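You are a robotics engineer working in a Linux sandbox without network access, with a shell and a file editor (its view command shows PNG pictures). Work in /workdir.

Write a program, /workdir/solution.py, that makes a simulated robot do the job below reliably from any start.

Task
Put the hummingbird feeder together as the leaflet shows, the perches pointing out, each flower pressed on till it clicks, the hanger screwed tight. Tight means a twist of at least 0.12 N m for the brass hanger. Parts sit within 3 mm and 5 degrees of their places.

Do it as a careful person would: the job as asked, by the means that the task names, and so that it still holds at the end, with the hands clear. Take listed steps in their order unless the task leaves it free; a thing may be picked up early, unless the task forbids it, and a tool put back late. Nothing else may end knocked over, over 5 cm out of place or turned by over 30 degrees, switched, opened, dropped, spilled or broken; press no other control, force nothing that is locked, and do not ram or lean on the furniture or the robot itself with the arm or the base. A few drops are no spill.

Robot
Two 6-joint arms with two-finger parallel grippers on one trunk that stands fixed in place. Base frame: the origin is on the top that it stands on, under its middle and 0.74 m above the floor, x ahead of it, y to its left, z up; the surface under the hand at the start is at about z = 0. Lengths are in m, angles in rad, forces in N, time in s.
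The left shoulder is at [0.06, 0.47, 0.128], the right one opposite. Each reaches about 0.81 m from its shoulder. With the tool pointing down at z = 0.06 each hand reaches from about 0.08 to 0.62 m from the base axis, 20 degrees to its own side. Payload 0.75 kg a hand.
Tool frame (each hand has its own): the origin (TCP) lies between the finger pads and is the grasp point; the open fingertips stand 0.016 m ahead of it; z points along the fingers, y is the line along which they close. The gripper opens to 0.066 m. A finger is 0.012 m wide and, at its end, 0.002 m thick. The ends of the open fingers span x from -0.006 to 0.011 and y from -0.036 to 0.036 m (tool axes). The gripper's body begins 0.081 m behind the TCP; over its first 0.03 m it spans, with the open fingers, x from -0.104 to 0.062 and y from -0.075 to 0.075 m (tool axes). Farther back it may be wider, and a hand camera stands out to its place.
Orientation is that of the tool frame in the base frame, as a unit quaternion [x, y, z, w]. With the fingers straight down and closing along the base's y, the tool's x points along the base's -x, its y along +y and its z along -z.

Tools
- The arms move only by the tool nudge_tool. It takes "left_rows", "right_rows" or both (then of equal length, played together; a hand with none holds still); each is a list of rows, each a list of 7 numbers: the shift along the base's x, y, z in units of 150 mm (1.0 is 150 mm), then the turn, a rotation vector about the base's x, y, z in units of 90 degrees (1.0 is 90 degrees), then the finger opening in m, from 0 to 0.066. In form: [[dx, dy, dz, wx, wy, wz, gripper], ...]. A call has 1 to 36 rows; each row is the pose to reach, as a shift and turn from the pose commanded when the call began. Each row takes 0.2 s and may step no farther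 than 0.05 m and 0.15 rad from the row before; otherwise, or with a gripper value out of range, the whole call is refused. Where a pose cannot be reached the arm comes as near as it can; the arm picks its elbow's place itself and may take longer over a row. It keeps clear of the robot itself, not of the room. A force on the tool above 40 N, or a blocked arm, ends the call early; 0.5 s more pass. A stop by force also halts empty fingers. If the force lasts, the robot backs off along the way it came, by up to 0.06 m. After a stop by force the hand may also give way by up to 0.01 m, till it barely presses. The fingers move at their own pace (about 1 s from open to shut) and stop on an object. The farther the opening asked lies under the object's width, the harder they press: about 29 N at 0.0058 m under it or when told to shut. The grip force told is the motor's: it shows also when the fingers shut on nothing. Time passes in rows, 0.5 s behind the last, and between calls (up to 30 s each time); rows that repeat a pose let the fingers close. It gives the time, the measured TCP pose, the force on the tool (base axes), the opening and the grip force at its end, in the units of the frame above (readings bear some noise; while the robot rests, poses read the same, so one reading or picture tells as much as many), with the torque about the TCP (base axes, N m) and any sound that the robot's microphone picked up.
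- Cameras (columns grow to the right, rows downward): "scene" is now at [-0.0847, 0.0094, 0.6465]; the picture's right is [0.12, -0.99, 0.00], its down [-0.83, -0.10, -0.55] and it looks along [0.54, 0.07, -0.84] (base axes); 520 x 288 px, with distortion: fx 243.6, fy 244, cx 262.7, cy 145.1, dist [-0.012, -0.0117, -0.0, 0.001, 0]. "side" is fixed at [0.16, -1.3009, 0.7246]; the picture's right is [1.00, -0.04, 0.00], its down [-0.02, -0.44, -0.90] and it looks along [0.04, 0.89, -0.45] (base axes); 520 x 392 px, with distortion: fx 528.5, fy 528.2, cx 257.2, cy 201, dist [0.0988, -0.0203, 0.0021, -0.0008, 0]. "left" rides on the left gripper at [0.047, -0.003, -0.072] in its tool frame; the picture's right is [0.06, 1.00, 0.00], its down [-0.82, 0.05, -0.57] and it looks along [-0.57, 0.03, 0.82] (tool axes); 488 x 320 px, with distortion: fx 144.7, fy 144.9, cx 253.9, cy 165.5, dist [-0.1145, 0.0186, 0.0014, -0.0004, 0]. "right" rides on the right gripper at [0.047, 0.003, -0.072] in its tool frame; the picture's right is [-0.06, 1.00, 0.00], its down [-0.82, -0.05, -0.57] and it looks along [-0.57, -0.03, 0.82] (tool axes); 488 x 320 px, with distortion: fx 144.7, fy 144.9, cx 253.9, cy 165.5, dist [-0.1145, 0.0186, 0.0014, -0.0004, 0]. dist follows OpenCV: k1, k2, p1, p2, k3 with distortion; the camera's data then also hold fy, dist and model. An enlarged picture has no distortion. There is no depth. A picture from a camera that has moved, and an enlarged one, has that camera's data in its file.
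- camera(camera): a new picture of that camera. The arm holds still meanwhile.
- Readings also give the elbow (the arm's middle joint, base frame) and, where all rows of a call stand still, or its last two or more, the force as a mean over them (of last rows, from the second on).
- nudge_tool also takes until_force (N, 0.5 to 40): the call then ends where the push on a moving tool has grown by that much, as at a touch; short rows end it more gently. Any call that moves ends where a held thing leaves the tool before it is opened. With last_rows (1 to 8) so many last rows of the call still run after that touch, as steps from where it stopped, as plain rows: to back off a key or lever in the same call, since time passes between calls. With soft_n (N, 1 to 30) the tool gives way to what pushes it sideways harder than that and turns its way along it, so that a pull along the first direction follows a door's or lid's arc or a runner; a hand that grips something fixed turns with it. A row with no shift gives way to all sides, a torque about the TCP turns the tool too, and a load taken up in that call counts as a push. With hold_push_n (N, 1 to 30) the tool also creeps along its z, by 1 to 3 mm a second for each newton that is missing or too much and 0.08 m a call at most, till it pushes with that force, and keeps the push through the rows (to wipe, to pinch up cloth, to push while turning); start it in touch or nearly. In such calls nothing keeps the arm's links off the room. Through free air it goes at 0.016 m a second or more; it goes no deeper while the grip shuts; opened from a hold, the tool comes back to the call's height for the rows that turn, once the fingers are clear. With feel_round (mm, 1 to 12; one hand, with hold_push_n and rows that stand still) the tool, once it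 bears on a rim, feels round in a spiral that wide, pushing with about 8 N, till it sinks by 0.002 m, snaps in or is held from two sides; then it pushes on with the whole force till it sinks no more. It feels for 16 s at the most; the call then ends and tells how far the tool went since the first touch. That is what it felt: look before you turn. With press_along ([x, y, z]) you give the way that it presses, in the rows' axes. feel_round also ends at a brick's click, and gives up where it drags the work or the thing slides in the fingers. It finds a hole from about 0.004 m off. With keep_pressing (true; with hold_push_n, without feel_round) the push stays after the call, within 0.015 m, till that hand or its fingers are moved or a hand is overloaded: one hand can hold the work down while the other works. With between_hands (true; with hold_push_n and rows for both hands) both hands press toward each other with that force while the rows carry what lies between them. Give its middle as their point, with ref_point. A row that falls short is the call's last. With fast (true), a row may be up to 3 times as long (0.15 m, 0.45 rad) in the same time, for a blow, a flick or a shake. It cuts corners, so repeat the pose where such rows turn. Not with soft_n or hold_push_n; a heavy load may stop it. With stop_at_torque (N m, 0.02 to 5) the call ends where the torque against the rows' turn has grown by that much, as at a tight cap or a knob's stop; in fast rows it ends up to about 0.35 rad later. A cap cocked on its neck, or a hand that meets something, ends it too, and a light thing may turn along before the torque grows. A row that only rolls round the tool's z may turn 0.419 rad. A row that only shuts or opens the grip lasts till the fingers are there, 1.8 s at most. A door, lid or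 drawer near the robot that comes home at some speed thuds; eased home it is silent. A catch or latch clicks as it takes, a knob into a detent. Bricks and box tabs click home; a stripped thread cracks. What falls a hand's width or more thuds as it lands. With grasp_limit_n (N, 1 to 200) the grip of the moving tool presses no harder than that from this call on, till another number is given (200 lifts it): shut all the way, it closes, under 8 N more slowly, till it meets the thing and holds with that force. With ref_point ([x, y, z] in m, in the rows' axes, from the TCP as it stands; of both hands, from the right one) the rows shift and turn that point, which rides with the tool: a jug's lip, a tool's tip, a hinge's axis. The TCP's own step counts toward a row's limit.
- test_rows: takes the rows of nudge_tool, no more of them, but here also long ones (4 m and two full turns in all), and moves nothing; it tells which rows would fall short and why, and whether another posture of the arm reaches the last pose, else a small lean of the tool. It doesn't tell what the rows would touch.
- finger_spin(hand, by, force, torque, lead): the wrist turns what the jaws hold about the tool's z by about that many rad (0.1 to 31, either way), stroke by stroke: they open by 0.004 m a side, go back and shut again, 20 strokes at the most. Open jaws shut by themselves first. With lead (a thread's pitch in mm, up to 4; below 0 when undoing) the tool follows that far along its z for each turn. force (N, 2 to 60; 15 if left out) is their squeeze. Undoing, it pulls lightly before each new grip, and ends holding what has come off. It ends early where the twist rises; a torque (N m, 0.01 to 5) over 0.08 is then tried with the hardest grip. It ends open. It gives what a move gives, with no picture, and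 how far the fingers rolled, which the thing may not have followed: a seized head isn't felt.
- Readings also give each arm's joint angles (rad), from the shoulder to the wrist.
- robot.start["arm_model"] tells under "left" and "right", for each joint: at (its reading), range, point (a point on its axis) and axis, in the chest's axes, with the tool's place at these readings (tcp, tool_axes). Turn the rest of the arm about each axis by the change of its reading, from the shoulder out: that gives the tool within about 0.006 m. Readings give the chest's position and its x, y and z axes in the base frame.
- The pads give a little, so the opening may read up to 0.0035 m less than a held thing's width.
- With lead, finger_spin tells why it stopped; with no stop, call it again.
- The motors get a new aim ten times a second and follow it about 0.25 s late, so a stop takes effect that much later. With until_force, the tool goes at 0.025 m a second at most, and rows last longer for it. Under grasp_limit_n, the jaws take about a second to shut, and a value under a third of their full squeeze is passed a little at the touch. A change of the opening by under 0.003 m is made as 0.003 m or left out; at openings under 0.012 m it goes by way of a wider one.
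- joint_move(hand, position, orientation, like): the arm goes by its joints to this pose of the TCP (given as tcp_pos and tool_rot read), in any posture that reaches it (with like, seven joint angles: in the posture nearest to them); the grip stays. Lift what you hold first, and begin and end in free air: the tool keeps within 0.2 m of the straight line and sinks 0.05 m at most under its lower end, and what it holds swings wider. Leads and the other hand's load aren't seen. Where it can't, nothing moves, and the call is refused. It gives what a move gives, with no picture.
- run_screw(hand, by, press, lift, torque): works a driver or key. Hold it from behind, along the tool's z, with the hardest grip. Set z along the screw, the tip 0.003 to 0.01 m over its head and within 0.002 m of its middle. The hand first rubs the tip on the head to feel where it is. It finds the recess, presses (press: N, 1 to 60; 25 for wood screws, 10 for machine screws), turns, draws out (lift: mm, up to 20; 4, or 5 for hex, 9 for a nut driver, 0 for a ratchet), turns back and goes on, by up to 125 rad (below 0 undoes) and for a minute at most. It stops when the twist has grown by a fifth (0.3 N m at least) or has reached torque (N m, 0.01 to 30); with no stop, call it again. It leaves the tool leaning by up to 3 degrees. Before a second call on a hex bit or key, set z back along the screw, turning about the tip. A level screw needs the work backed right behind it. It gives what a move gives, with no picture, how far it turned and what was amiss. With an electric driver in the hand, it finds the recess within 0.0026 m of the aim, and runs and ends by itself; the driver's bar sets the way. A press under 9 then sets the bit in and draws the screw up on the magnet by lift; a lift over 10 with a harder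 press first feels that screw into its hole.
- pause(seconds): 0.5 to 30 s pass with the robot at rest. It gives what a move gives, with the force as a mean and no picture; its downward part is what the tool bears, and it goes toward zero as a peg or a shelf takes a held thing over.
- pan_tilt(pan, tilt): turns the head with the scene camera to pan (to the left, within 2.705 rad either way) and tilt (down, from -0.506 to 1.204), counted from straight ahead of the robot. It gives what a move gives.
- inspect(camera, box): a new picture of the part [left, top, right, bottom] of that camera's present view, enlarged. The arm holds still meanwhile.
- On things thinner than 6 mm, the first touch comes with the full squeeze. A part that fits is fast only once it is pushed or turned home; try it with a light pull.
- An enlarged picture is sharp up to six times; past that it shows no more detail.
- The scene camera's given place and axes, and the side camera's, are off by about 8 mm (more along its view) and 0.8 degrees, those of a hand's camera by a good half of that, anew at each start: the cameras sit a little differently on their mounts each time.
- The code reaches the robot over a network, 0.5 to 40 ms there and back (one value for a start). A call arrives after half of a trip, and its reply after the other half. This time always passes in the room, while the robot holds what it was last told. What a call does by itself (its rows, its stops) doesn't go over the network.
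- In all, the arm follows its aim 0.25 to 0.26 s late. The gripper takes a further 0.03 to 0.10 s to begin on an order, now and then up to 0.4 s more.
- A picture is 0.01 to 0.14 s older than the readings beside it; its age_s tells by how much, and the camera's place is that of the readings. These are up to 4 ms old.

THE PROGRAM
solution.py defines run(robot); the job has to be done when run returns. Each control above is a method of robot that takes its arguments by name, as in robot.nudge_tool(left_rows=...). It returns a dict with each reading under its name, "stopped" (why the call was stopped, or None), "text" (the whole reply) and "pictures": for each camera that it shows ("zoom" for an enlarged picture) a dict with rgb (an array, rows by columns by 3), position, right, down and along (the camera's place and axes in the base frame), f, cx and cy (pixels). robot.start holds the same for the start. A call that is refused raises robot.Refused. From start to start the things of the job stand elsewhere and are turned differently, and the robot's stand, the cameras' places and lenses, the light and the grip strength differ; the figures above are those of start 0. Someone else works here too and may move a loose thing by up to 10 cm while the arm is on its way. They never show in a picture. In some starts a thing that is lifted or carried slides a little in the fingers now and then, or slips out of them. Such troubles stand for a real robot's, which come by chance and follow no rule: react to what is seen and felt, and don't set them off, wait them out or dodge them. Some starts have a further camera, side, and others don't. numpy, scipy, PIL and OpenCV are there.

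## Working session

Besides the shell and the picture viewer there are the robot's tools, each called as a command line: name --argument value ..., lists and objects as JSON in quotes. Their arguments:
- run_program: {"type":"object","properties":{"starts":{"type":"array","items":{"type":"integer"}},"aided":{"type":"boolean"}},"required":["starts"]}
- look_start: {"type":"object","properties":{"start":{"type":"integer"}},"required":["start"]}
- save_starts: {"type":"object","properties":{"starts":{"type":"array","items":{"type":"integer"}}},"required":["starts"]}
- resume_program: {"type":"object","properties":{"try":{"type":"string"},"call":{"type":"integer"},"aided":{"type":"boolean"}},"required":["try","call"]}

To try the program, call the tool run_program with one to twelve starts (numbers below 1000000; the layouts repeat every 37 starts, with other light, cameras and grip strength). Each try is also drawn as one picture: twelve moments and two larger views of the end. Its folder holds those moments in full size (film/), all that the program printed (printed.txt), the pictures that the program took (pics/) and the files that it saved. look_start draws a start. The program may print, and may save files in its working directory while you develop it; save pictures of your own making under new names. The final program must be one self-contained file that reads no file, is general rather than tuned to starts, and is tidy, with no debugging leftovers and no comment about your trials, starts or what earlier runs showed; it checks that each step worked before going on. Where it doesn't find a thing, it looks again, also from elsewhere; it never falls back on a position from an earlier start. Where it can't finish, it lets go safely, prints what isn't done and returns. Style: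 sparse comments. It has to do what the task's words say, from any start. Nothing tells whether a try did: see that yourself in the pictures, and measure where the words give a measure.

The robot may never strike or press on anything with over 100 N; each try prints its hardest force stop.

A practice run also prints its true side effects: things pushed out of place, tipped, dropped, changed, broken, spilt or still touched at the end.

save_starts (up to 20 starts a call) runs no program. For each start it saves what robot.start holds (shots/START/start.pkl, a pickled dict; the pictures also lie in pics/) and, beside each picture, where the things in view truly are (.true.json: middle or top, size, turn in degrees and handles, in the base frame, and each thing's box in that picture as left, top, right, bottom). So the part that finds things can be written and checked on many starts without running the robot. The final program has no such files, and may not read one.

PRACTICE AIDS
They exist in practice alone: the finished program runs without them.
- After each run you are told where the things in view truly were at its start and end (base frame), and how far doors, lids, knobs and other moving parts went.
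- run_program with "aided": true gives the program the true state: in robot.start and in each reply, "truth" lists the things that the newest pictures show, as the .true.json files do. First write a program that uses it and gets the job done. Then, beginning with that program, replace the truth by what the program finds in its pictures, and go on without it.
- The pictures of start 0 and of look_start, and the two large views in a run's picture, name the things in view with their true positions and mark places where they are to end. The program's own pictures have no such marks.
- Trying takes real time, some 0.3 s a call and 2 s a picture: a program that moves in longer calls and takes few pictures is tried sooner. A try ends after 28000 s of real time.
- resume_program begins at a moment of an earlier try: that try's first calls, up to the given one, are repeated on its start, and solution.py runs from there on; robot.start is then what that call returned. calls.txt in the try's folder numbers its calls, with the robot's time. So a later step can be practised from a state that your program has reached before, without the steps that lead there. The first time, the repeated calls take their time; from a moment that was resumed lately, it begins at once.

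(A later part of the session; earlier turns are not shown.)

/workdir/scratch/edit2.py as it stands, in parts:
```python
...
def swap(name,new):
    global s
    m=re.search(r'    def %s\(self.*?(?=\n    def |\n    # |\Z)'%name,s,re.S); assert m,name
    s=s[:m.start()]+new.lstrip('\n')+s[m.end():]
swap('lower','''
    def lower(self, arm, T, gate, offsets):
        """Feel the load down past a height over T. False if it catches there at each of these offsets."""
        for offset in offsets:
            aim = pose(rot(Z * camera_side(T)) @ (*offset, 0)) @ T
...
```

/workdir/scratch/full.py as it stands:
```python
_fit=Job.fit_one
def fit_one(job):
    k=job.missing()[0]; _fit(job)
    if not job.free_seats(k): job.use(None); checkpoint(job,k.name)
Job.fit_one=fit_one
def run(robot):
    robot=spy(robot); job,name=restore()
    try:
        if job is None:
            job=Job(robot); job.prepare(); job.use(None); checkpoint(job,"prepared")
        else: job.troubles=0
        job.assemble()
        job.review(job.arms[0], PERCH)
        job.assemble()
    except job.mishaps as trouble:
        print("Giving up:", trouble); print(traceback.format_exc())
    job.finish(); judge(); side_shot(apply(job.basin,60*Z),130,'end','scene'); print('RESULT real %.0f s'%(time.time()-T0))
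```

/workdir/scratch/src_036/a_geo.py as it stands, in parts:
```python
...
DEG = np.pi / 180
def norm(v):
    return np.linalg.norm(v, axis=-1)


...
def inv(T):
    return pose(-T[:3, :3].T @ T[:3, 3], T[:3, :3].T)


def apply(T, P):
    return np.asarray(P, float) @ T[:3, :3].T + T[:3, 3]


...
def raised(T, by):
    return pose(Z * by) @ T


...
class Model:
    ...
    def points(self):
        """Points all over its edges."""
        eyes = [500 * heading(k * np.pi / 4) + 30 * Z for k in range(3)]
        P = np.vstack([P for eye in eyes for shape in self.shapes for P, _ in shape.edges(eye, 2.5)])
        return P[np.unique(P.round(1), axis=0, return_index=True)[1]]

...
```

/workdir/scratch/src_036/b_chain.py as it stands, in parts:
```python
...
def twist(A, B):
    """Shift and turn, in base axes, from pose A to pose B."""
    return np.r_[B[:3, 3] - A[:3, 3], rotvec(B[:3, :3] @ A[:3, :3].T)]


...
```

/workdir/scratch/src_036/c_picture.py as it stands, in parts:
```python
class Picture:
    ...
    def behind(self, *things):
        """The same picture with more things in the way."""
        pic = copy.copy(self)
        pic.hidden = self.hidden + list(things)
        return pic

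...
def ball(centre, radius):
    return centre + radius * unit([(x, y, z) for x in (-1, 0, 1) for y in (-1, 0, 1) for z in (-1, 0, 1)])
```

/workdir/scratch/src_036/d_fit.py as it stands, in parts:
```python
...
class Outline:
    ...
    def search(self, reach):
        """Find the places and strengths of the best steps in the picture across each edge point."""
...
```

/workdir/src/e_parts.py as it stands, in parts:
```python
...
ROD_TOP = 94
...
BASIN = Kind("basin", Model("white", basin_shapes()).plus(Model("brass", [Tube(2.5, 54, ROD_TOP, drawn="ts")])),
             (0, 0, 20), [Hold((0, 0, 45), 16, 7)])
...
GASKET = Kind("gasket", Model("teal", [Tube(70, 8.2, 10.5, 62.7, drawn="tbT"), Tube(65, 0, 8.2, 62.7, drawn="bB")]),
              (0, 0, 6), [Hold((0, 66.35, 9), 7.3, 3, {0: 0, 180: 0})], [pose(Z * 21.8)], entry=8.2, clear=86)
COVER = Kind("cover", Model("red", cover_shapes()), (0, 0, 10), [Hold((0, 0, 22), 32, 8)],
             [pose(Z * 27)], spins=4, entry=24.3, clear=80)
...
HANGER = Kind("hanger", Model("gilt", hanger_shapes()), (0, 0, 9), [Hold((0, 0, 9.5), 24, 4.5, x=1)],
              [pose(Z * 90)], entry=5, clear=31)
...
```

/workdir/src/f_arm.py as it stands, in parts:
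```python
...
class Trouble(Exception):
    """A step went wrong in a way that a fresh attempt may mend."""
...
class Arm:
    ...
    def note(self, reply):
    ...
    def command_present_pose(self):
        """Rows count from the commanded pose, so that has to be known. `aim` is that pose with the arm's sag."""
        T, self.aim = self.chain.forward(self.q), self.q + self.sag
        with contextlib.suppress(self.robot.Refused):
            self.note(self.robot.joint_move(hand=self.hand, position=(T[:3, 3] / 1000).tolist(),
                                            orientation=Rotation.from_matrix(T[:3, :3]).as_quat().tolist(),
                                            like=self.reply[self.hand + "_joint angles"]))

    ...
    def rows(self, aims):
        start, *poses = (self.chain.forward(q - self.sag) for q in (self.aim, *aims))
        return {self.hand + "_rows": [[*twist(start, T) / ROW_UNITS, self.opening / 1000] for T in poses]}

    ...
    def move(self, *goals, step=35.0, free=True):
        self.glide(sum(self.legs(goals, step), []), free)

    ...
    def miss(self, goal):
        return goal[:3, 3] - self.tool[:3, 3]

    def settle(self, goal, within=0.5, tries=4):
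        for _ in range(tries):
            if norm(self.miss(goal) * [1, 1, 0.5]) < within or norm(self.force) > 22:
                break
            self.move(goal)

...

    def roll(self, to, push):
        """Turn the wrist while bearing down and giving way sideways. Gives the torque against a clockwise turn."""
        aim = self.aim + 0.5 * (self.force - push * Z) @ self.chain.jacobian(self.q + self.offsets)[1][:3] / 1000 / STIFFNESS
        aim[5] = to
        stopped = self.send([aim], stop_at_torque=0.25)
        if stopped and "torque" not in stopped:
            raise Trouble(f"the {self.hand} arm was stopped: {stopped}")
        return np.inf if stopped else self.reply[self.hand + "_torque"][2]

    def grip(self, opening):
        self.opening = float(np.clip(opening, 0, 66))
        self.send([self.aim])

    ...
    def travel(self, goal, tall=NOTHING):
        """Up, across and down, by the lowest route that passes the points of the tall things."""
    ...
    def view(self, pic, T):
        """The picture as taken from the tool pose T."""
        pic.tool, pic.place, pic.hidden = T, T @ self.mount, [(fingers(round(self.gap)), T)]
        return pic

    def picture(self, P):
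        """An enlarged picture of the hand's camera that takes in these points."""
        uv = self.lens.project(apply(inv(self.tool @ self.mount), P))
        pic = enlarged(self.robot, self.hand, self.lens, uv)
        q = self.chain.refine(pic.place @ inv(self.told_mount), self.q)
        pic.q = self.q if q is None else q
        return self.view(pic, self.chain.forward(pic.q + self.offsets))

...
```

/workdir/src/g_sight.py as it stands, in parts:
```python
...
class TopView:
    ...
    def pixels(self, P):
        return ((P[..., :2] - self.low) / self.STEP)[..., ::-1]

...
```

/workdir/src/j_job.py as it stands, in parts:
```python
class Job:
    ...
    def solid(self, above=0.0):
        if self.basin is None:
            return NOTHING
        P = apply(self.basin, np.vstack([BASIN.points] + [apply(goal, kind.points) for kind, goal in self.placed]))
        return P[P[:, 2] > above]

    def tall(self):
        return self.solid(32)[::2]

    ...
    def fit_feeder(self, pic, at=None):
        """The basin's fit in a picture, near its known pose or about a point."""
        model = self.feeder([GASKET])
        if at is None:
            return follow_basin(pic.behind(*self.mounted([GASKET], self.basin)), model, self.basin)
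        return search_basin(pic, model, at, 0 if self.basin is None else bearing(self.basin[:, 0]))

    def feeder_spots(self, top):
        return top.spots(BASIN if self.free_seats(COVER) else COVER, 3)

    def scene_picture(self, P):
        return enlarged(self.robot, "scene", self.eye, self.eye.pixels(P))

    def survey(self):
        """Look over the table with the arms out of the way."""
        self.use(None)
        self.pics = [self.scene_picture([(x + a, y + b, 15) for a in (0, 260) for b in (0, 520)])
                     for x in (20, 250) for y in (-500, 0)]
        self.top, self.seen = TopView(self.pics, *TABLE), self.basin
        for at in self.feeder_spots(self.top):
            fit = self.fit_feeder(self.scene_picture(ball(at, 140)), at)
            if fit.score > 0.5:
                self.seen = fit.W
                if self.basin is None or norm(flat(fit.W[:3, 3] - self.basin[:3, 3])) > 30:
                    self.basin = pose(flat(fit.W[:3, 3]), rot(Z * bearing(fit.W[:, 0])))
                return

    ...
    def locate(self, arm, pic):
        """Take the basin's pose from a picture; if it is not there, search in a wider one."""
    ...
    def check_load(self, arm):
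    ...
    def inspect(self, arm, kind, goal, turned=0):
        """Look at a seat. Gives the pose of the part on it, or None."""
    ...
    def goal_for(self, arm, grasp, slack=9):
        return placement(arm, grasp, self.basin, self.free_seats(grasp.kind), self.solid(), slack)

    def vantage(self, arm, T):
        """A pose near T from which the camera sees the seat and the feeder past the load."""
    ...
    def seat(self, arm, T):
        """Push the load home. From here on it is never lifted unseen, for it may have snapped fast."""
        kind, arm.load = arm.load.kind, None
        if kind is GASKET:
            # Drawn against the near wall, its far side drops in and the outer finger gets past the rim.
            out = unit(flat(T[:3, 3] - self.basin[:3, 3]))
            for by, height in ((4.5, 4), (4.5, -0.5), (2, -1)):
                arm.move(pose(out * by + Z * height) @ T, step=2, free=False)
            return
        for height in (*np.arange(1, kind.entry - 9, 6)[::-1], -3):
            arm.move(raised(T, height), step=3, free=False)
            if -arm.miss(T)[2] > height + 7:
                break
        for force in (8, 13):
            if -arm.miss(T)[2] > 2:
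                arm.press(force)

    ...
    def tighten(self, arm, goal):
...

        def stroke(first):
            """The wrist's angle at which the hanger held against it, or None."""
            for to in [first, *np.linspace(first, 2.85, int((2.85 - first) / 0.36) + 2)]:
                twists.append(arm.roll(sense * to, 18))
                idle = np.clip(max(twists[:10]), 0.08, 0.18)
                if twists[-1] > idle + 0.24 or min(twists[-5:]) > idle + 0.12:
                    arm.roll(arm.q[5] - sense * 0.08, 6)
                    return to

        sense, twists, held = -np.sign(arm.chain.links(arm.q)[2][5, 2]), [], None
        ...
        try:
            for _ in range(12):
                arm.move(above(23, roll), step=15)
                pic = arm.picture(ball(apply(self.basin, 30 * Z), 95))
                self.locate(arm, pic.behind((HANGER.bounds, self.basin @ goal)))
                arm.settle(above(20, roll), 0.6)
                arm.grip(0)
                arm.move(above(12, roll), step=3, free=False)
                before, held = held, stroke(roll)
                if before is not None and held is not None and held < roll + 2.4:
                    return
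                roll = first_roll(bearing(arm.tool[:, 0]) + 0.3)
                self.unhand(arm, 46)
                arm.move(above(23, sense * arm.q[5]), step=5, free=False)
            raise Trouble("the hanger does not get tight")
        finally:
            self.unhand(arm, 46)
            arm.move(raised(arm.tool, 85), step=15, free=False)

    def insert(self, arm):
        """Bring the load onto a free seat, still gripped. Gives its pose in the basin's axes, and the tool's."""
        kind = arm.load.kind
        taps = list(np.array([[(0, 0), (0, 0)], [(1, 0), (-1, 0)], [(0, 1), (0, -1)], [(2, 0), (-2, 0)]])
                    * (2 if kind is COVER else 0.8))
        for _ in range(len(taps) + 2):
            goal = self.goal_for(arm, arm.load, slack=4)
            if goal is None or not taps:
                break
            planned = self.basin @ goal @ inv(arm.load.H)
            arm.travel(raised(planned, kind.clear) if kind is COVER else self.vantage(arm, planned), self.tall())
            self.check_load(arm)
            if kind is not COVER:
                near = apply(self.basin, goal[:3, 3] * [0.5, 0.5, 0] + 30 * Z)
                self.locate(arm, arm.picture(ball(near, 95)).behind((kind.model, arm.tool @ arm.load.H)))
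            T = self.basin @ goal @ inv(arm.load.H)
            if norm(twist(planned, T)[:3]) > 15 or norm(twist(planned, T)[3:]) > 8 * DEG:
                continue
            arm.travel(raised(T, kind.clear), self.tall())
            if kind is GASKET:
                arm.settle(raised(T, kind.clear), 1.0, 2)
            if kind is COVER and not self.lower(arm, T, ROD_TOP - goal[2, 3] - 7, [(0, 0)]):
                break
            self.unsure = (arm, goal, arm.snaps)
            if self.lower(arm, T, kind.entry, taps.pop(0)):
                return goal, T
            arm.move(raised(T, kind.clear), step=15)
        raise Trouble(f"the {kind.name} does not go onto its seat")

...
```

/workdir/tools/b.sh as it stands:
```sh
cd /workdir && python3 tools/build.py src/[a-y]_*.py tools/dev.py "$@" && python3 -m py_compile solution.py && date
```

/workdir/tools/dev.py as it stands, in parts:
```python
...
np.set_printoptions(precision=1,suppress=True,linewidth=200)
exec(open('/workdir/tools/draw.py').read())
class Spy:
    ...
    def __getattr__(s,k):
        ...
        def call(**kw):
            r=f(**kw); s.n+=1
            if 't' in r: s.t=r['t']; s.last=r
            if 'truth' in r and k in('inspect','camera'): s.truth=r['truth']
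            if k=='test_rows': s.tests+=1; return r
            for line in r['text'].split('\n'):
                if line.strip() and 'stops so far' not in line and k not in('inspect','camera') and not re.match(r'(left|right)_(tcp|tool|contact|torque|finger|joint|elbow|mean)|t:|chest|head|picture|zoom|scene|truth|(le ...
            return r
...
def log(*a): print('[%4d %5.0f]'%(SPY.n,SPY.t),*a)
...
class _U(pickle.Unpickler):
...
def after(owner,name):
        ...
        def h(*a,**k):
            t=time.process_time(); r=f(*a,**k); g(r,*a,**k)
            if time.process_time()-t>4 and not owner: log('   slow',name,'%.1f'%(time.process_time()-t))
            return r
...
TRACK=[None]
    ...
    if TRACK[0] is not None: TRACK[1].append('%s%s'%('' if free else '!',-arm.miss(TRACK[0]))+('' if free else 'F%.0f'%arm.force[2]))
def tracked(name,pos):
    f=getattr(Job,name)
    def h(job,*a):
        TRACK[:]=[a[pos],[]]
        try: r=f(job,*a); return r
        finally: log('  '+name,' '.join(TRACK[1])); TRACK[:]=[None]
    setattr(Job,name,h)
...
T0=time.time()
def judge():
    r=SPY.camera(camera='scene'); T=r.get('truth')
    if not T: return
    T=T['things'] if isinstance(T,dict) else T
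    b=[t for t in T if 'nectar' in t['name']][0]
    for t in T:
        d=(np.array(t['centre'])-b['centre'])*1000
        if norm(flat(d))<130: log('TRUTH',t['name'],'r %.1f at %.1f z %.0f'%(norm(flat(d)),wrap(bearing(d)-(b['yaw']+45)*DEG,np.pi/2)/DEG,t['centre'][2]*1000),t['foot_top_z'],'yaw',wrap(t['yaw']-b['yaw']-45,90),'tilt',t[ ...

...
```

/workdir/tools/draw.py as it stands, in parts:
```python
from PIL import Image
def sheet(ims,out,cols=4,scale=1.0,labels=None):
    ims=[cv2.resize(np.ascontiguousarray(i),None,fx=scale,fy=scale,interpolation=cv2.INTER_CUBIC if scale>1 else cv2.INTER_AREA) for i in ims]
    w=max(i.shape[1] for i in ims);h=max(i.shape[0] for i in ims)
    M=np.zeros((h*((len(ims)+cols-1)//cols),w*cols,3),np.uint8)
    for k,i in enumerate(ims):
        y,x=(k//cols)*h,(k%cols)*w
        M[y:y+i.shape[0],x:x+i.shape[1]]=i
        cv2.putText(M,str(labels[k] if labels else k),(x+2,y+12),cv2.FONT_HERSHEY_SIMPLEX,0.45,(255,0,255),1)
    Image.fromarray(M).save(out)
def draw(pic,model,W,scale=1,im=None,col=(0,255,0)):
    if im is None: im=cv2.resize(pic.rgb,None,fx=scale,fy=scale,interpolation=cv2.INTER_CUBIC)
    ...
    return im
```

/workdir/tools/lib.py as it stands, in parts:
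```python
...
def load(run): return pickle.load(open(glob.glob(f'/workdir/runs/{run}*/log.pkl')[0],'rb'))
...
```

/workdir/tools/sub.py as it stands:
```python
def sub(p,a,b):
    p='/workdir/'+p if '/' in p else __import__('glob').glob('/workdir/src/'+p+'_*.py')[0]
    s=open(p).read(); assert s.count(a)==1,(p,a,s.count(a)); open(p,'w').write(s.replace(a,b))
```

```bash
cd /workdir && cat >> tools/sub.py <<'EOF'
def swap(p,name,new,indent='    '):
    import re,glob
    p=glob.glob('/workdir/src/'+p+'_*.py')[0]; s=open(p).read()
    if indent: m=re.search(r'    def %s\(self.*?(?=\n    def |\n    # |\n    @|\n\n\S|\Z)'%name,s,re.S)
    else: m=re.search(r'^def %s\(.*?(?=\n\n\S|\Z)'%name,s,re.S|re.M)
    assert m,name
    open(p,'w').write(s[:m.start()]+new.lstrip('\n')+s[m.end():])
EOF
cat > scratch/edit4.py <<'EOF'
import sys,re; sys.path.insert(0,'/workdir/tools')
from sub import sub,swap
swap('j','lower','''
    def lower(self, arm, T, gate, feel=True):
        """Whether the load goes down past a height over T at which it may catch."""
        arm.move(raised(T, gate + 3.5), step=12)
        arm.settle(raised(T, gate + 3.5), 0.5)
        for depth in (2.5, 6):
            arm.move(raised(T, gate - depth), step=2, free=False)
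        if feel and -arm.miss(T)[2] > gate - 3:
            arm.feel()
        return -arm.miss(T)[2] < gate - 3
''')
sub('j','''        for height in (*np.arange(1, kind.entry - 9, 6)[::-1], -3):''','''        for height in (*np.arange(1, -arm.miss(T)[2] - 2, 6)[::-1], -3):''')
swap('j','insert','''
    def insert(self, arm):
        """Bring the load onto a free seat, still gripped. Gives its pose in the basin's axes, and the tool's."""
        kind = arm.load.kind
        for _ in range(2 if kind is COVER else 4):
            goal = self.goal_for(arm, arm.load, slack=4)
            if goal is None:
                break
            planned = self.basin @ goal @ inv(arm.load.H)
            arm.travel(raised(planned, kind.clear) if kind is COVER else self.vantage(arm, planned), self.tall())
            self.check_load(arm)
            if kind is not COVER:
                near = apply(self.basin, goal[:3, 3] * [0.5, 0.5, 0] + 30 * Z)
                self.locate(arm, arm.picture(ball(near, 95)).behind((kind.model, arm.tool @ arm.load.H)))
            T = self.basin @ goal @ inv(arm.load.H)
            if norm(twist(planned, T)[:3]) > 15 or norm(twist(planned, T)[3:]) > 8 * DEG:
                continue
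            arm.travel(raised(T, kind.clear), self.tall())
            if kind is GASKET:
                arm.settle(raised(T, kind.clear), 1.0, 2)
            if kind is COVER and not self.lower(arm, T, ROD_TOP - goal[2, 3] - 7, feel=False):
                break
            self.unsure = (arm, goal, arm.snaps)
            if self.lower(arm, T, kind.entry):
                return goal, T
            arm.move(raised(arm.tool, 5), raised(T, kind.clear), step=15)
        raise Trouble(f"the {kind.name} does not go onto its seat")
''')
sub('f','''    def roll(self, to, push):''','''    def feel(self):
        """Feel round for the opening under the load, and sink into it."""
        self.note(self.robot.nudge_tool(**self.rows([self.aim] * 4), hold_push_n=5, feel_round=4, press_along=[0, 0, -1]))
        self.command_present_pose()

    def roll(self, to, push):''')
sub('tools/dev.py',"            if k=='test_rows'","""            for t in (r.get('truth') or {}).get('things',[]) if isinstance(r.get('truth'),dict) else r.get('truth') or []:
                if 'hanger' in t['name'] and t['centre'][2]>0.1 and k=='inspect': log('   HANGER',t['centre'],t['foot_top_z'],t['yaw'],t['tilt'])
            if k=='test_rows'""")
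sub('tools/dev.py',"def tracked(name,pos):","""@after(Arm,'feel')
def _(r,arm): TRACK[1].append('FELT%s gap %.1f'%(-arm.miss(TRACK[0]),arm.gap))
def tracked(name,pos):""")
sub('tools/dev.py',"    def h(job,*a):\n        TRACK[:]=[a[pos],[]]\n        try: r=f(job,*a); return r","    def h(job,*a,**k):\n        TRACK[:]=[a[pos],[]]\n        try: r=f(job,*a,**k); return r")
EOF
python3 scratch/edit4.py; sh tools/b.sh scratch/full.py
```

```text
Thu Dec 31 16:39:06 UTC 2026
```

run_program --starts '[5,6,7,8]' --aided true

```text
start 5: the program ran to its end; ended at 1226 s after 932 calls; force stops 1, the hardest at 40 N; side effects: none; picture: runs/038_start5/film.png
truly, at the start (base frame, m): nectar basin middle [0.326, -0.006, 0.047], turned 7.0 degrees; feeder perch middle [0.174, 0.192, 0.018], turned 73.0 degrees; feeder perch middle [0.193, 0.283, 0.018], turned 90.0 degrees; feeder perch middle [0.208, 0.353, 0.018], turned 149.0 degrees; feeder perch middle [0.243, 0.181, 0.018], turned -97.0 degrees; basin gasket middle [0.391, 0.214, 0.015], turned -90.0 degrees; feeder cover middle [0.442, -0.32, 0.025], turned 176.0 degrees; bee guard middle [0.241, -0.168, 0.023], turned 24.0 degrees; bee guard middle [0.338, -0.135, 0.013], turned 152.0 degrees; bee guard middle [0.397, -0.133, 0.013], turned 126.0 degrees; bee guard middle [0.291, -0.155, 0.023], turned -37.0 degrees; ant moat middle [0.355, 0.332, 0.023], turned -90.0 degrees; feeder flower middle [0.211, -0.225, 0.021], turned -141.0 degrees; feeder flower middle [0.122, -0.095, 0.011], turned -64.0 degrees; feeder flower middle [0.137, -0.273, 0.011], turned 110.0 degrees; feeder flower middle [0.152, -0.359, 0.011], turned 9.0 degrees
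truly, at the end (base frame, m): nectar basin middle [0.25, 0.003, 0.047], turned 3.0 degrees; feeder perch middle [0.315, 0.074, 0.016], turned 48.0 degrees; feeder perch middle [0.321, -0.062, 0.016], turned -43.0 degrees; feeder perch middle [0.178, 0.067, 0.016], turned 138.0 degrees; feeder perch middle [0.185, -0.069, 0.016], turned -132.0 degrees; basin gasket middle [0.25, 0.003, 0.027], turned 153.0 degrees; feeder cover middle [0.251, 0.002, 0.043], turned -177.0 degrees; bee guard middle [0.285, -0.028, 0.042], turned -59.0 degrees; bee guard middle [0.217, 0.034, 0.042], turned -80.0 degrees; bee guard middle [0.22, -0.032, 0.042], turned -148.0 degrees; bee guard middle [0.282, 0.037, 0.042], turned 178.0 degrees; ant moat middle [0.251, 0.002, 0.073], turned -96.0 degrees; feeder flower middle [0.284, -0.028, 0.048], turned 162.0 degrees; feeder flower middle [0.219, -0.032, 0.048], turned 57.0 degrees; feeder flower middle [0.216, 0.033, 0.048], turned -131.0 degrees; feeder flower middle [0.281, 0.037, 0.048], turned 172.0 degrees
Trying again: the perch is not where it was
Done: the feeder is together and the hanger is tight.
RESULT real 2170 s

start 6: the program ran to its end; ended at 1032 s after 838 calls; force stops 0; side effects: none; picture: runs/038_start6/film.png
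truly, at the start (base frame, m): nectar basin middle [0.313, -0.025, 0.047], turned 149.0 degrees; feeder perch middle [0.199, 0.224, 0.018], turned -103.0 degrees; feeder perch middle [0.167, 0.324, 0.018], turned 168.0 degrees; feeder perch middle [0.241, 0.125, 0.013], turned 134.0 degrees; feeder perch middle [0.305, 0.343, 0.018], turned -159.0 degrees; basin gasket middle [0.391, 0.214, 0.015], turned -90.0 degrees; feeder cover middle [0.378, -0.318, 0.027], turned -17.0 degrees; bee guard middle [0.27, -0.193, 0.023], turned -104.0 degrees; bee guard middle [0.314, -0.186, 0.023], turned 58.0 degrees; bee guard middle [0.391, -0.184, 0.023], turned -112.0 degrees; bee guard middle [0.35, -0.199, 0.023], turned 23.0 degrees; ant moat middle [0.273, 0.209, 0.023], turned -64.0 degrees; feeder flower middle [0.2, -0.194, 0.021], turned 3.0 degrees; feeder flower middle [0.144, -0.174, 0.011], turned 139.0 degrees; feeder flower middle [0.106, -0.301, 0.011], turned -34.0 degrees; feeder flower middle [0.216, -0.351, 0.021], turned 158.0 degrees
truly, at the end (base frame, m): nectar basin middle [0.216, 0.006, 0.047], turned 179.0 degrees; feeder perch middle [0.147, -0.061, 0.016], turned -136.0 degrees; feeder perch middle [0.148, 0.076, 0.016], turned 134.0 degrees; feeder perch middle [0.283, -0.063, 0.016], turned -46.0 degrees; feeder perch middle [0.285, 0.073, 0.016], turned 44.0 degrees; basin gasket middle [0.216, 0.006, 0.027], turned 152.0 degrees; feeder cover middle [0.216, 0.006, 0.043], turned -2.0 degrees; bee guard middle [0.184, 0.039, 0.042], turned -43.0 degrees; bee guard middle [0.249, 0.038, 0.042], turned 59.0 degrees; bee guard middle [0.247, -0.027, 0.042], turned 176.0 degrees; bee guard middle [0.183, -0.026, 0.042], turned 172.0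 degrees; ant moat middle [0.216, 0.006, 0.073], turned -68.0 degrees; feeder flower middle [0.183, -0.025, 0.048], turned 137.0 degrees; feeder flower middle [0.248, -0.027, 0.048], turned 134.0 degrees; feeder flower middle [0.249, 0.038, 0.048], turned -85.0 degrees; feeder flower middle [0.184, 0.04, 0.048], turned -136.0 degrees
Done: the feeder is together and the hanger is tight.
RESULT real 1619 s

start 7: the program ran to its end; ended at 1051 s after 901 calls; force stops 0; side effects: none; picture: runs/038_start7/film.png
truly, at the start (base frame, m): nectar basin middle [0.215, 0.097, 0.047], turned 46.0 degrees; feeder perch middle [0.165, 0.28, 0.018], turned 128.0 degrees; feeder perch middle [0.222, 0.444, 0.018], turned 83.0 degrees; feeder perch middle [0.174, 0.359, 0.018], turned -173.0 degrees; feeder perch middle [0.248, 0.361, 0.018], turned 116.0 degrees; basin gasket middle [0.391, 0.314, 0.015], turned -90.0 degrees; feeder cover middle [0.38, -0.15, 0.027], turned -90.0 degrees; bee guard middle [0.353, -0.031, 0.013], turned -116.0 degrees; bee guard middle [0.421, -0.013, 0.013], turned 119.0 degrees; bee guard middle [0.393, -0.247, 0.023], turned 82.0 degrees; bee guard middle [0.265, -0.225, 0.024], turned -90.0 degrees; ant moat middle [0.355, 0.432, 0.023], turned -90.0 degrees; feeder flower middle [0.134, -0.092, 0.014], turned 112.0 degrees; feeder flower middle [0.096, -0.095, 0.011], turned 1.0 degrees; feeder flower middle [0.14, -0.264, 0.011], turned -107.0 degrees; feeder flower middle [0.226, -0.285, 0.011], turned 37.0 degrees
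truly, at the end (base frame, m): nectar basin middle [0.187, 0.058, 0.047], turned 7.0 degrees; feeder perch middle [0.247, 0.134, 0.016], turned 52.0 degrees; feeder perch middle [0.262, -0.002, 0.016], turned -39.0 degrees; feeder perch middle [0.127, -0.017, 0.016], turned -128.0 degrees; feeder perch middle [0.112, 0.118, 0.016], turned 142.0 degrees; basin gasket middle [0.187, 0.058, 0.027], turned 142.0 degrees; feeder cover middle [0.187, 0.058, 0.043], turned -83.0 degrees; bee guard middle [0.223, 0.03, 0.042], turned 132.0 degrees; bee guard middle [0.159, 0.022, 0.042], turned 100.0 degrees; bee guard middle [0.151, 0.086, 0.042], turned -119.0 degrees; bee guard middle [0.216, 0.094, 0.042], turned -63.0 degrees; ant moat middle [0.187, 0.058, 0.073], turned -98.0 degrees; feeder flower middle [0.223, 0.03, 0.048], turned 118.0 degrees; feeder flower middle [0.216, 0.094, 0.048], turned -18.0 degrees; feeder flower middle [0.151, 0.087, 0.048], turned -89.0 degrees; feeder flower middle [0.159, 0.022, 0.048], turned 175.0 degrees
Done: the feeder is together and the hanger is tight.
RESULT real 1607 s

start 8: the program ran to its end; ended at 1123 s after 880 calls; force stops 1, the hardest at 40 N; side effects: none; picture: runs/038_start8/film.png
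truly, at the start (base frame, m): nectar basin middle [0.303, 0.028, 0.047], turned 167.0 degrees; feeder perch middle [0.193, 0.243, 0.018], turned 90.0 degrees; feeder perch middle [0.149, 0.317, 0.013], turned -120.0 degrees; feeder perch middle [0.278, 0.254, 0.018], turned 12.0 degrees; feeder perch middle [0.265, 0.387, 0.018], turned 124.0 degrees; basin gasket middle [0.391, 0.264, 0.015], turned -90.0 degrees; feeder cover middle [0.38, -0.2, 0.027], turned -90.0 degrees; bee guard middle [0.372, -0.093, 0.023], turned 121.0 degrees; bee guard middle [0.302, -0.301, 0.023], turned 1.0 degrees; bee guard middle [0.393, -0.298, 0.023], turned 69.0 degrees; bee guard middle [0.265, -0.303, 0.023], turned -21.0 degrees; ant moat middle [0.386, 0.401, 0.023], turned -95.0 degrees; feeder flower middle [0.145, -0.073, 0.014], turned -125.0 degrees; feeder flower middle [0.13, -0.145, 0.011], turned 1.0 degrees; feeder flower middle [0.111, -0.329, 0.011], turned -175.0 degrees; feeder flower middle [0.23, -0.217, 0.021], turned -164.0 degrees
truly, at the end (base frame, m): nectar basin middle [0.242, 0.046, 0.047], turned -176.0 degrees; feeder perch middle [0.305, 0.119, 0.016], turned 49.0 degrees; feeder perch middle [0.18, -0.027, 0.016], turned -131.0 degrees; feeder perch middle [0.316, -0.016, 0.016], turned -41.0 degrees; feeder perch middle [0.17, 0.11, 0.016], turned 139.0 degrees; basin gasket middle [0.242, 0.046, 0.027], turned 143.0 degrees; feeder cover middle [0.243, 0.046, 0.043], turned -86.0 degrees; bee guard middle [0.207, 0.076, 0.042], turned -86.0 degrees; bee guard middle [0.277, 0.017, 0.042], turned -59.0 degrees; bee guard middle [0.272, 0.081, 0.042], turned 100.0 degrees; bee guard middle [0.213, 0.012, 0.042], turned -166.0 degrees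; ant moat middle [0.243, 0.046, 0.073], turned -96.0 degrees; feeder flower middle [0.272, 0.081, 0.048], turned -118.0 degrees; feeder flower middle [0.277, 0.016, 0.048], turned -64.0 degrees; feeder flower middle [0.207, 0.076, 0.048], turned -59.0 degrees; feeder flower middle [0.212, 0.011, 0.048], turned -14.0 degrees
Done: the feeder is together and the hanger is tight.
RESULT real 1934 s
```

```bash
cd /workdir; cat > tools/rep.sh <<'EOF'
for d in /workdir/runs/$1*; do echo "== $(basename $d)"; grep -E "Trying|No |Giving|SHORT|stopped in|FELT|is off|exception|thud|crack|stroke|slip|left the|slid" $d/log.txt | grep -v "it sank and bears" | sed -E 's/lower .* (![^!]*FELT)/lower .. \1/' | cut -c1-${2:-230}; done
EOF
sh tools/rep.sh 038; for s in 5 6 7 8; do grep HANGER runs/038_start$s/log.txt | tail -8 | awk '{printf "%s%s ", $7,$6} END {print ""}'; done
```

```text
== 038_start5
Trying again: the perch is not where it was
[ 173   202]   lower .. ![ 0.7  0.  12.8]F11 FELT[0.4 0.3 0.1] gap 14.1
[ 204   257]   lower .. ![-0.6 -0.6 12.1]F8 FELT[ 0.   0.7 -0. ] gap 14.1
[ 395   498]   lower .. ![ 0.6  0.6 17.8]F11 FELT[-2.2  0.5  3.9] gap 13.3
[ 465   584]   lower .. ![ 0.9 -0.1 18.3]F9 FELT[1.2 0.6 8.5] gap 31.4
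[ 527   660]   lower .. ![-0.1 -0.1 18.2]F8 FELT[-2.  -2.   4.3] gap 31.4
[ 574   721]   lower .. ![ 1.5  0.3 17.8]F8 FELT[ 1.4 -1.3  1.9] gap 31.5
[ 614   770]   lower .. ![ 0.2 -0.2 32.1]F6 FELT[ 0.6 -0.7  1.1] gap 14.6
[ 670   846]   lower .. ![-1.1 -0.5  4.1]F7 FELT[-1.4 -0.7  1. ] gap 23.6
[ 702   885]   stroke 3/16 8/17 12/15 13/17 10/17 6/18 8/20 11/16 8/16 9/19 7/19 7/17 9/18 12/19 9/18 8/16 7/17 tips [  0.1  -0.2 109.7]
[ 732   924]   stroke 4/16 0/18 9/13 10/17 13/19 9/20 9/18 8/16 12/17 10/20 7/19 9/17 11/15 11/17 12/17 9/20 16/17 8/16 tips [ -1.1  -2.  105.7]
[ 762   964]   stroke 7/13 12/17 8/19 9/15 8/19 8/19 12/16 9/18 6/20 11/18 8/16 11/16 6/17 11/21 13/17 8/18 9/15 10/19 tips [ -2.6  -1.4 104.1]
[ 792  1002]    >> nudge_tool stopped in row 2 (left hand): the force on the tool passed its limit at 40 N (the readings are from after the stop); the commanded pose is now the measured one
[ 793  1003]    SHORT stopped in row 2 (le wanted [ 120.3   52.1  117.7    0.   142.9 -284.4] q [ 120.4   52.7  118.2    0.1  142.8 -284.6] slack 58
[ 793  1003]   stroke -5/12 -7/17 6/16 9/18 6/18 9/19 10/15 11/20 4/16 9/20 6/18 11/16 10/16 10/18 7/19 6/18 9/20 9/18 tips [ -1.5  -0.  102.9]
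[ 815  1033]   stroke -1/13 5/14 9/15 15/16 12/20 20/20 25/14 29/16 38/19 -31/13 tips [ -0.6  -0.3 103.1]
[ 827  1047]    >> nudge_tool stopped in row 3 (left hand): the torque grew by the amount asked; the commanded pose is now the measured one
[ 828  1048]    SHORT stopped in row 3 (le wanted [119.6  56.7 117.7  -0.1 143.3 249.4] q [118.9  52.9 115.5   0.1 143.5 251.3] slack 58
[ 830  1050]   stroke 3/17 2/14 inf/8 -8/5 tips [  2.8   2.7 108.6]
A perch is off its seat.
A perch is off its seat.
[ 882  1148]   lower .. ![ 2.9 -7.3 28. ]F28 FELT[-7.6 -3.8 13.9] gap 14.1
[ 899  1171]   lower .. ![ 0.1 -0.4 14.4]F15 FELT[-1.2  1.8  0.2] gap 14.1
== 038_start6
[ 498   608]   lower .. ![ 0.3  0.3 17.1]F12 FELT[ 0.1 -0.2  8.8] gap 31.5
[ 576   691]   lower .. ![-0.7 -0.4 15.5]F1 FELT[-0.3  0.6  0.7] gap 31.3
[ 671   812]   lower .. ![ 0.5 -1.7  5.4]F12 FELT[-0.2  0.3  1.1] gap 23.5
[ 698   844]   stroke -9/16 -8/18 7/18 5/17 7/17 4/17 6/18 7/16 7/18 7/18 7/20 9/16 8/18 9/19 tips [  0.8  -0.9 107.5]
[ 726   881]   stroke -4/16 -6/13 4/18 8/16 6/16 8/17 10/21 4/16 6/18 7/19 6/19 6/20 8/16 7/17 6/16 6/21 6/18 8/18 tips [  1.6  -0.8 105.8]
[ 756   920]   stroke 9/13 7/17 6/19 7/16 11/17 9/20 8/20 5/15 4/20 6/16 3/16 7/18 5/17 7/20 12/17 7/17 5/20 2/15 tips [  4.3   0.1 104.8]
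[ 785   958]   stroke -9/15 -7/13 8/17 6/19 4/19 6/17 11/16 9/21 6/16 5/18 7/17 6/19 7/21 3/17 7/19 6/18 5/16 4/16 tips [  1.5  -0.4 103.7]
[ 806   988]   stroke -2/15 7/14 6/17 7/17 6/17 10/19 18/17 16/18 24/18 28/17 41/19 -15/9 tips [ -0.3   0.5 104.1]
[ 819  1003]    >> nudge_tool stopped in row 3 (left hand): the torque grew by the amount asked; the commanded pose is now the measured one
[ 820  1004]    SHORT stopped in row 3 (le wanted [125.   49.7 128.5   3.6 136.7 249.4] q [124.7  46.1 126.    3.8 137.5 274.6] slack 75
[ 822  1006]   stroke 16/16 0/17 inf/8 -6/7 tips [  0.4   0.9 107.6]
== 038_start7
[ 730   830]   lower .. ![0.2 0.1 3.5]F9 FELT[0.2 1.2 0.4] gap 23.8
[ 757   859]   stroke -10/14 -1/17 9/17 6/18 6/15 1/18 6/19 10/19 7/17 5/19 8/16 4/20 6/16 tips [  3.7   1.2 106.1]
[ 787   899]   stroke -9/16 -11/15 7/19 4/17 2/20 6/16 5/18 6/17 6/18 8/17 6/17 6/18 8/16 4/19 5/18 8/19 8/19 7/17 tips [ -2.2   1.2 105.9]
[ 817   938]   stroke -3/16 6/14 5/18 7/17 11/20 6/19 7/16 11/16 8/17 7/18 2/18 4/20 3/17 6/17 5/20 8/16 9/16 8/17 tips [ -1.    1.6 104.7]
[ 845   976]   stroke -2/14 4/17 13/17 8/18 8/16 8/17 9/16 4/19 5/16 7/16 5/16 7/20 3/19 7/19 9/19 7/19 9/19 1/19 tips [  2.2   0.3 103.7]
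[ 870  1009]   stroke 8/16 -1/15 6/17 7/19 9/16 8/16 9/18 19/17 18/19 27/18 31/16 40/16 -10/11 tips [ -0.3  -0.6 103. ]
[ 880  1023]    >> nudge_tool stopped in row 3 (left hand): the torque grew by the amount asked; the commanded pose is now the measured one
[ 881  1023]    SHORT stopped in row 3 (le wanted [128.1  29.5 159.2   2.1 125.3 228. ] q [127.6  26.4 157.4   2.4 126.4 241.4] slack 129
[ 883  1026]   stroke -7/16 -4/16 inf/8 -11/6 tips [  1.3   0.6 107.9]
== 038_start8
[ 192   240]   lower .. ![-0.4 -1.3 14.5]F10 FELT[0.8 1.  0.5] gap 14.0
[ 305   389]   lower .. ![-0.2  0.2 22.4]F2 FELT[-2.  -2.2 -0.7] gap 30.4
[ 373   475]   lower .. ![ 0.8  0.6 17.8]F14 FELT[-6.2  3.8  3.8] gap 13.3
[ 477   610]   lower .. ![ 1.5  1.7 18.1]F9 FELT[-1.1  0.8  2.7] gap 31.1
[ 510   649]   lower .. ![-0.2  0.6 17.1]F12 FELT[-1.2 -1.   1.7] gap 31.1
[ 555   706]   lower .. ![ 0.   0.9 16.5]F4 FELT[-0.4 -1.   1.6] gap 31.5
[ 601   768]   lower .. ![ 1.9  1.5 17. ]F8 FELT[1.1 3.3 1.8] gap 31.1
[ 732   928]   stroke -2/14 -6/17 8/15 14/17 8/19 11/16 5/16 11/19 12/20 8/19 10/15 8/16 7/20 10/15 tips [ -0.   -2.6 106. ]
[ 762   968]   stroke 1/10 -1/15 9/16 16/17 15/20 15/18 18/21 16/19 13/22 12/18 12/16 13/18 19/16 15/16 19/15 18/16 14/14 13/16 tips [  7.   -5.7 105.6]
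[ 792  1007]   stroke 5/14 5/19 9/17 7/19 12/18 9/16 12/17 14/16 10/20 10/18 7/17 9/18 12/17 9/19 12/17 13/17 12/18 7/20 tips [  1.    4.4 104.3]
[ 822  1045]    >> nudge_tool stopped in row 2 (left hand): the force on the tool passed its limit at 40 N (the readings are from after the stop); the commanded pose is now the measured one
[ 823  1046]    SHORT stopped in row 2 (le wanted [ 118.2   38.   140.2   -2.7  133.4 -284.7] q [ 118.5   39.   140.4   -2.4  133.3 -285. ] slack 94
[ 823  1046]   stroke -3/14 3/17 10/16 11/17 11/19 13/18 12/16 13/16 15/19 10/17 7/20 10/15 9/19 11/19 10/18 13/20 11/15 12/16 tips [ -2.2  -2.7 102.9]
[ 848  1079]   stroke 5/15 8/15 17/18 9/16 13/16 11/16 19/17 22/17 28/16 32/16 37/20 45/18 -10/9 tips [  2.8  -1.7 102.4]
[ 861  1096]    >> nudge_tool stopped in row 3 (left hand): the torque grew by the amount asked; the commanded pose is now the measured one
[ 862  1096]    SHORT stopped in row 3 (le wanted [117.8  42.1 141.5  -3.  134.  227.3] q [118.4  38.8 139.6  -3.3 134.  242. ] slack 96
[ 864  1098]   stroke -1/17 -5/17 inf/8 -11/9 tips [ -2.   -0.3 105.3]
```

```bash
cd /workdir && awk '/CHECKPOINT hanger/,0' runs/038_start5/log.txt | grep -v TRUTH | cut -c1-260; grep -c HANGER runs/038_start*/log.txt
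```

```text
[ 833  1057] CHECKPOINT hanger call 833 t 1057.2
[ 835  1061]   feeder #179 score 0.90/0.79 share 0.40 [ 3.8  1.   0.9  0.1  0.2 -6.9]
[ 835  1061]   follow perch #180 score 0.96/0.79 share 0.90 [-0.1 -0.1  0.1 -1.4  2.7 -7.3]
[ 837  1064]   feeder #181 score 0.93/0.80 share 0.35 [-0.6 -0.2  0.2 -0.1 -0.1  0.1]
[ 837  1064]   follow perch #182 score 0.93/0.85 share 0.94 [-0.3 -0.4  0.1 -1.3  1.  -7.1]
A perch is off its seat.
[ 839  1066]   feeder #183 score 0.94/0.81 share 0.45 [-0.6  0.3  0.7 -0.4 -0.  -0.3]
[ 839  1066]   follow perch #184 score 0.92/0.89 share 0.81 [ 0.3  0.3  0.3  0.2 -1.1 -7.5]
[ 841  1069]   feeder #185 score 0.96/0.78 share 0.25 [ 0.2 -0.1  0.1  0.2 -0.3  0.2]
[ 841  1069]   follow perch #186 score 0.95/0.80 share 0.80 [-0.   0.2  0.1  0.5 -1.1 -7.9]
A perch is off its seat.
[ 843  1071]   feeder #187 score 0.99/0.73 share 0.45 [ 1.4  0.2 -0.8  0.3  0.3 -0.1]
[ 843  1071]   follow perch #188 score 0.99/0.87 share 0.91 [-0.1 -0.5  0.3 -0.5  2.9 -0.3]
[ 845  1074]   feeder #189 score 0.95/0.78 share 0.42 [-0.6  1.   0.7  0.3 -0.1 -0.5]
[ 845  1074]   follow perch #190 score 0.98/0.89 share 0.93 [-0.6  0.3 -0.1 -0.4  1.6 -0.5]
[ 851  1078]   feeder #191 score 0.16/0.28 share 1.00 [232.7 -36.9   1.4] tilt 0@-61 yaw -17
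[ 852  1078]   feeder #192 score 0.17/0.20 share 1.00 [307.9  98.2  -6.6] tilt 0@62 yaw -66
[ 852  1078] survey #193
[ 857  1097]    slow guesses 10.0
[ 859  1108] identify perch #194 #195 score 0.99/0.79 share 1.00 [191.9  59.3   7.2] tilt 1@129 yaw 132 TRUE [180.  68.  16.] [0.008, 0.024] 1
[ 859  1108]   grasp left lay width 14.7 pitch 12 tilt 13 side -48 skew [0. 0. 0.] tests 14
[ 862  1117]   follow perch #196 score 0.95/0.76 share 0.89 [ 1.4  0.6  0.2 -0.9 -1.   0.4]
[ 866  1121]   picked gap 14.1 force 32.8
[ 867  1121]   vantage [-74.2 -81.3  45. ] tilt 12 side -42 at [189.5  65.   28.2]
[ 870  1124]   held #197 score 0.94/0.89 share 0.70 hold moved [-0.3  0.  -0.3] [-1.  -0.2 -0.2]
[ 871  1124]   feeder #198 score 0.91/0.72 share 0.40 [ 0.8 -2.3 -0.6 -0.7 -0.3 -0. ]
[ 881  1147]    >> nudge_tool the left tool went since the first touch: [-0.0102, 0.004, -0.0141]
[ 881  1147]    >> nudge_tool stopped in row 4 (left hand): it sank and bears again, or is held from two sides; the commanded pose is now the measured one
[ 882  1148]   lower [ 2.  -4.8 28.4] [ 2.1 -5.3 28.3] [ 2.2 -5.2 28.3] [ 2.3 -5.2 28.4] [ 2.3 -5.4 28.4] ![ 2.6 -6.4 28.1]F26 ![ 2.9 -7.3 28. ]F28 FELT[-7.6 -3.8 13.9] gap 14.1
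[ 884  1149]   vantage [-74.1 -81.3  45. ] tilt 12 side -42 at [188.8  62.8  26.8]
[ 887  1151]   held #199 score 0.93/0.86 share 0.69 hold moved [ 0.  -0.  -0.4] [ 0.8  0.1 -0.9]
[ 888  1151]   feeder #200 score 0.91/0.70 share 0.39 [ 0.2  0.1  0.3  0.2 -0.1 -0. ]
[ 898  1170]    >> nudge_tool the left tool went since the first touch: [-0.0013, 0.0025, -0.0139]
[ 898  1170]    >> nudge_tool stopped in row 4 (left hand): it sank and bears again, or is held from two sides; the commanded pose is now the measured one
[ 899  1171]   lower [-0.2  0.8 17.6] [-0.6 -0.1 16.9] [-0.5 -0.  19. ] [ 0.1  0.7 17.5] [-0.3 -0.  17.1] ![ 0.1 -0.3 14.4]F9 ![ 0.1 -0.4 14.4]F15 FELT[-1.2  1.8  0.2] gap 14.1
[ 900  1172]   seat ![-1.1  0.8  0.3]F9
[ 904  1175]   feeder #201 score 0.92/0.73 share 0.44 [-0.9  0.1 -1.   0.2  0.4  0.2]
[ 904  1175]   follow perch #202 score 0.93/0.94 share 0.81 [ 0.5  0.4  0.1 -0.2  4.   0. ]
[ 904  1175]   confirm perch True real 2084
[ 907  1183]    slow guesses 11.3
[ 909  1196] identify perch #203 #204 score 0.97/0.78 share 1.00 [309.6  66.9   7.3] tilt 1@121 yaw 41 TRUE [317.  72.  16.] [0.008, 0.024] 1
[ 909  1196]   grasp left lay width 14.7 pitch 12 tilt 12 side 221 skew [0. 0. 0.] tests 20
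[ 911  1202]   follow perch #205 score 0.93/0.84 share 0.86 [ 0.1  0.6  0.   0.8 -1.   0.1]
[ 915  1207]   picked gap 14.1 force 32.8
[ 915  1207]   vantage [-81.4  74.   45. ] tilt 12 side 228 at [311.9  69.1  25.9]
[ 917  1209]   held #206 score 0.90/0.81 share 0.72 hold moved [ 0.2 -0.  -0.6] [-0.   1.3 -0.3]
[ 918  1209]   feeder #207 score 0.88/0.66 share 0.40 [-1.3  0.2  0.5 -0.2  0.   0.3]
[ 922  1215]   lower [-0.1  0.  17. ] ![ 0.8  0.1 13.2]F6 ![0.6 0.2 8.3]F2
[ 924  1217]   seat ![0.6 0.2 1.1]F5 ![0.6 0.2 1. ]F7
[ 928  1220]   feeder #208 score 0.87/0.73 share 0.46 [ 0.3  0.9  0.1 -0.1 -0.2  0. ]
[ 928  1220]   follow perch #209 score 0.93/0.97 share 0.81 [ 0.1 -0.1  0.4 -0.2  3.6 -0.2]
[ 928  1220]   confirm perch True real 2165
[ 930  1226] CHECKPOINT perch call 930 t 1225.5
Done: the feeder is together and the hanger is tight.
RESULT real 2170 s
runs/038_start5/log.txt:0
runs/038_start6/log.txt:0
runs/038_start7/log.txt:0
runs/038_start8/log.txt:0
```

```bash
cd /workdir && cat > scratch/edit5.py <<'EOF'
import sys,re; sys.path.insert(0,'/workdir/tools')
from sub import sub,swap
sub('j','''        def stroke(first):
            """The wrist's angle at which the hanger held against it, or None."""
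            for to in [first, *np.linspace(first, 2.85, int((2.85 - first) / 0.36) + 2)]:
                twists.append(arm.roll(sense * to, 18))
                idle = np.clip(max(twists[:10]), 0.08, 0.18)
                if twists[-1] > idle + 0.24 or min(twists[-5:]) > idle + 0.12:
                    arm.roll(arm.q[5] - sense * 0.08, 6)
                    return to
''','''        def stroke(first, step):
            """The wrist's angle at which the hanger held against it, or None."""
            for to in [first, *np.linspace(first, 2.85, int((2.85 - first) / step) + 2)]:
                twists.append(arm.roll(sense * to, 18))
                idle = np.clip(max(twists[:10]), 0.08, 0.16)
                if twists[-1] > idle + 0.2 or min(twists[-5:]) > idle + 0.12:
                    return to
''')
sub('j','''                before, held = held, stroke(roll)
                if before is not None and held is not None and held < roll + 2.4:
                    return
''','''                # It counts as tight only if it holds again at once under a fresh grip.
                before, held = held, stroke(roll, 0.36 if held is None else 0.13)
                for push in (8, 0):
                    arm.roll(arm.q[5] - sense * 0.03, push)
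                if before is not None and held is not None and held < roll + 1.3:
                    return
''')
sub('j','''        P = apply(self.basin, np.vstack([BASIN.points] + [apply(goal, kind.points) for kind, goal in self.placed]))
''','''        parts = [apply(goal, kind.bounds.points() if kind is HANGER else kind.points) for kind, goal in self.placed]
        P = apply(self.basin, np.vstack([BASIN.points] + parts))
''')
sub('j','''        for at in self.feeder_spots(self.top):
            fit = self.fit_feeder(self.scene_picture(ball(at, 140)), at)''','''        for at in self.feeder_spots(self.top) + ([] if self.basin is None else [apply(self.basin, BASIN.mark)]):
            fit = self.fit_feeder(self.scene_picture(ball(at, 140)), at)''')
sub('tools/dev.py',"""def judge():
""","""def judge(job):
    uv=job.eye.pixels(apply(job.basin,[[0,0,150]]))[0]; r=SPY.inspect(camera='scene',box=[int(uv[0]-20),int(uv[1]-22),int(uv[0]+20),int(uv[1])])
""")
sub('scratch/full.py','judge()','judge(job)')
EOF
python3 scratch/edit5.py; sh tools/b.sh scratch/full.py; sed -i 's/|stroke|/|stroke|HANGER|/' tools/rep.sh
```

```text
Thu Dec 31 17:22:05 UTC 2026
```

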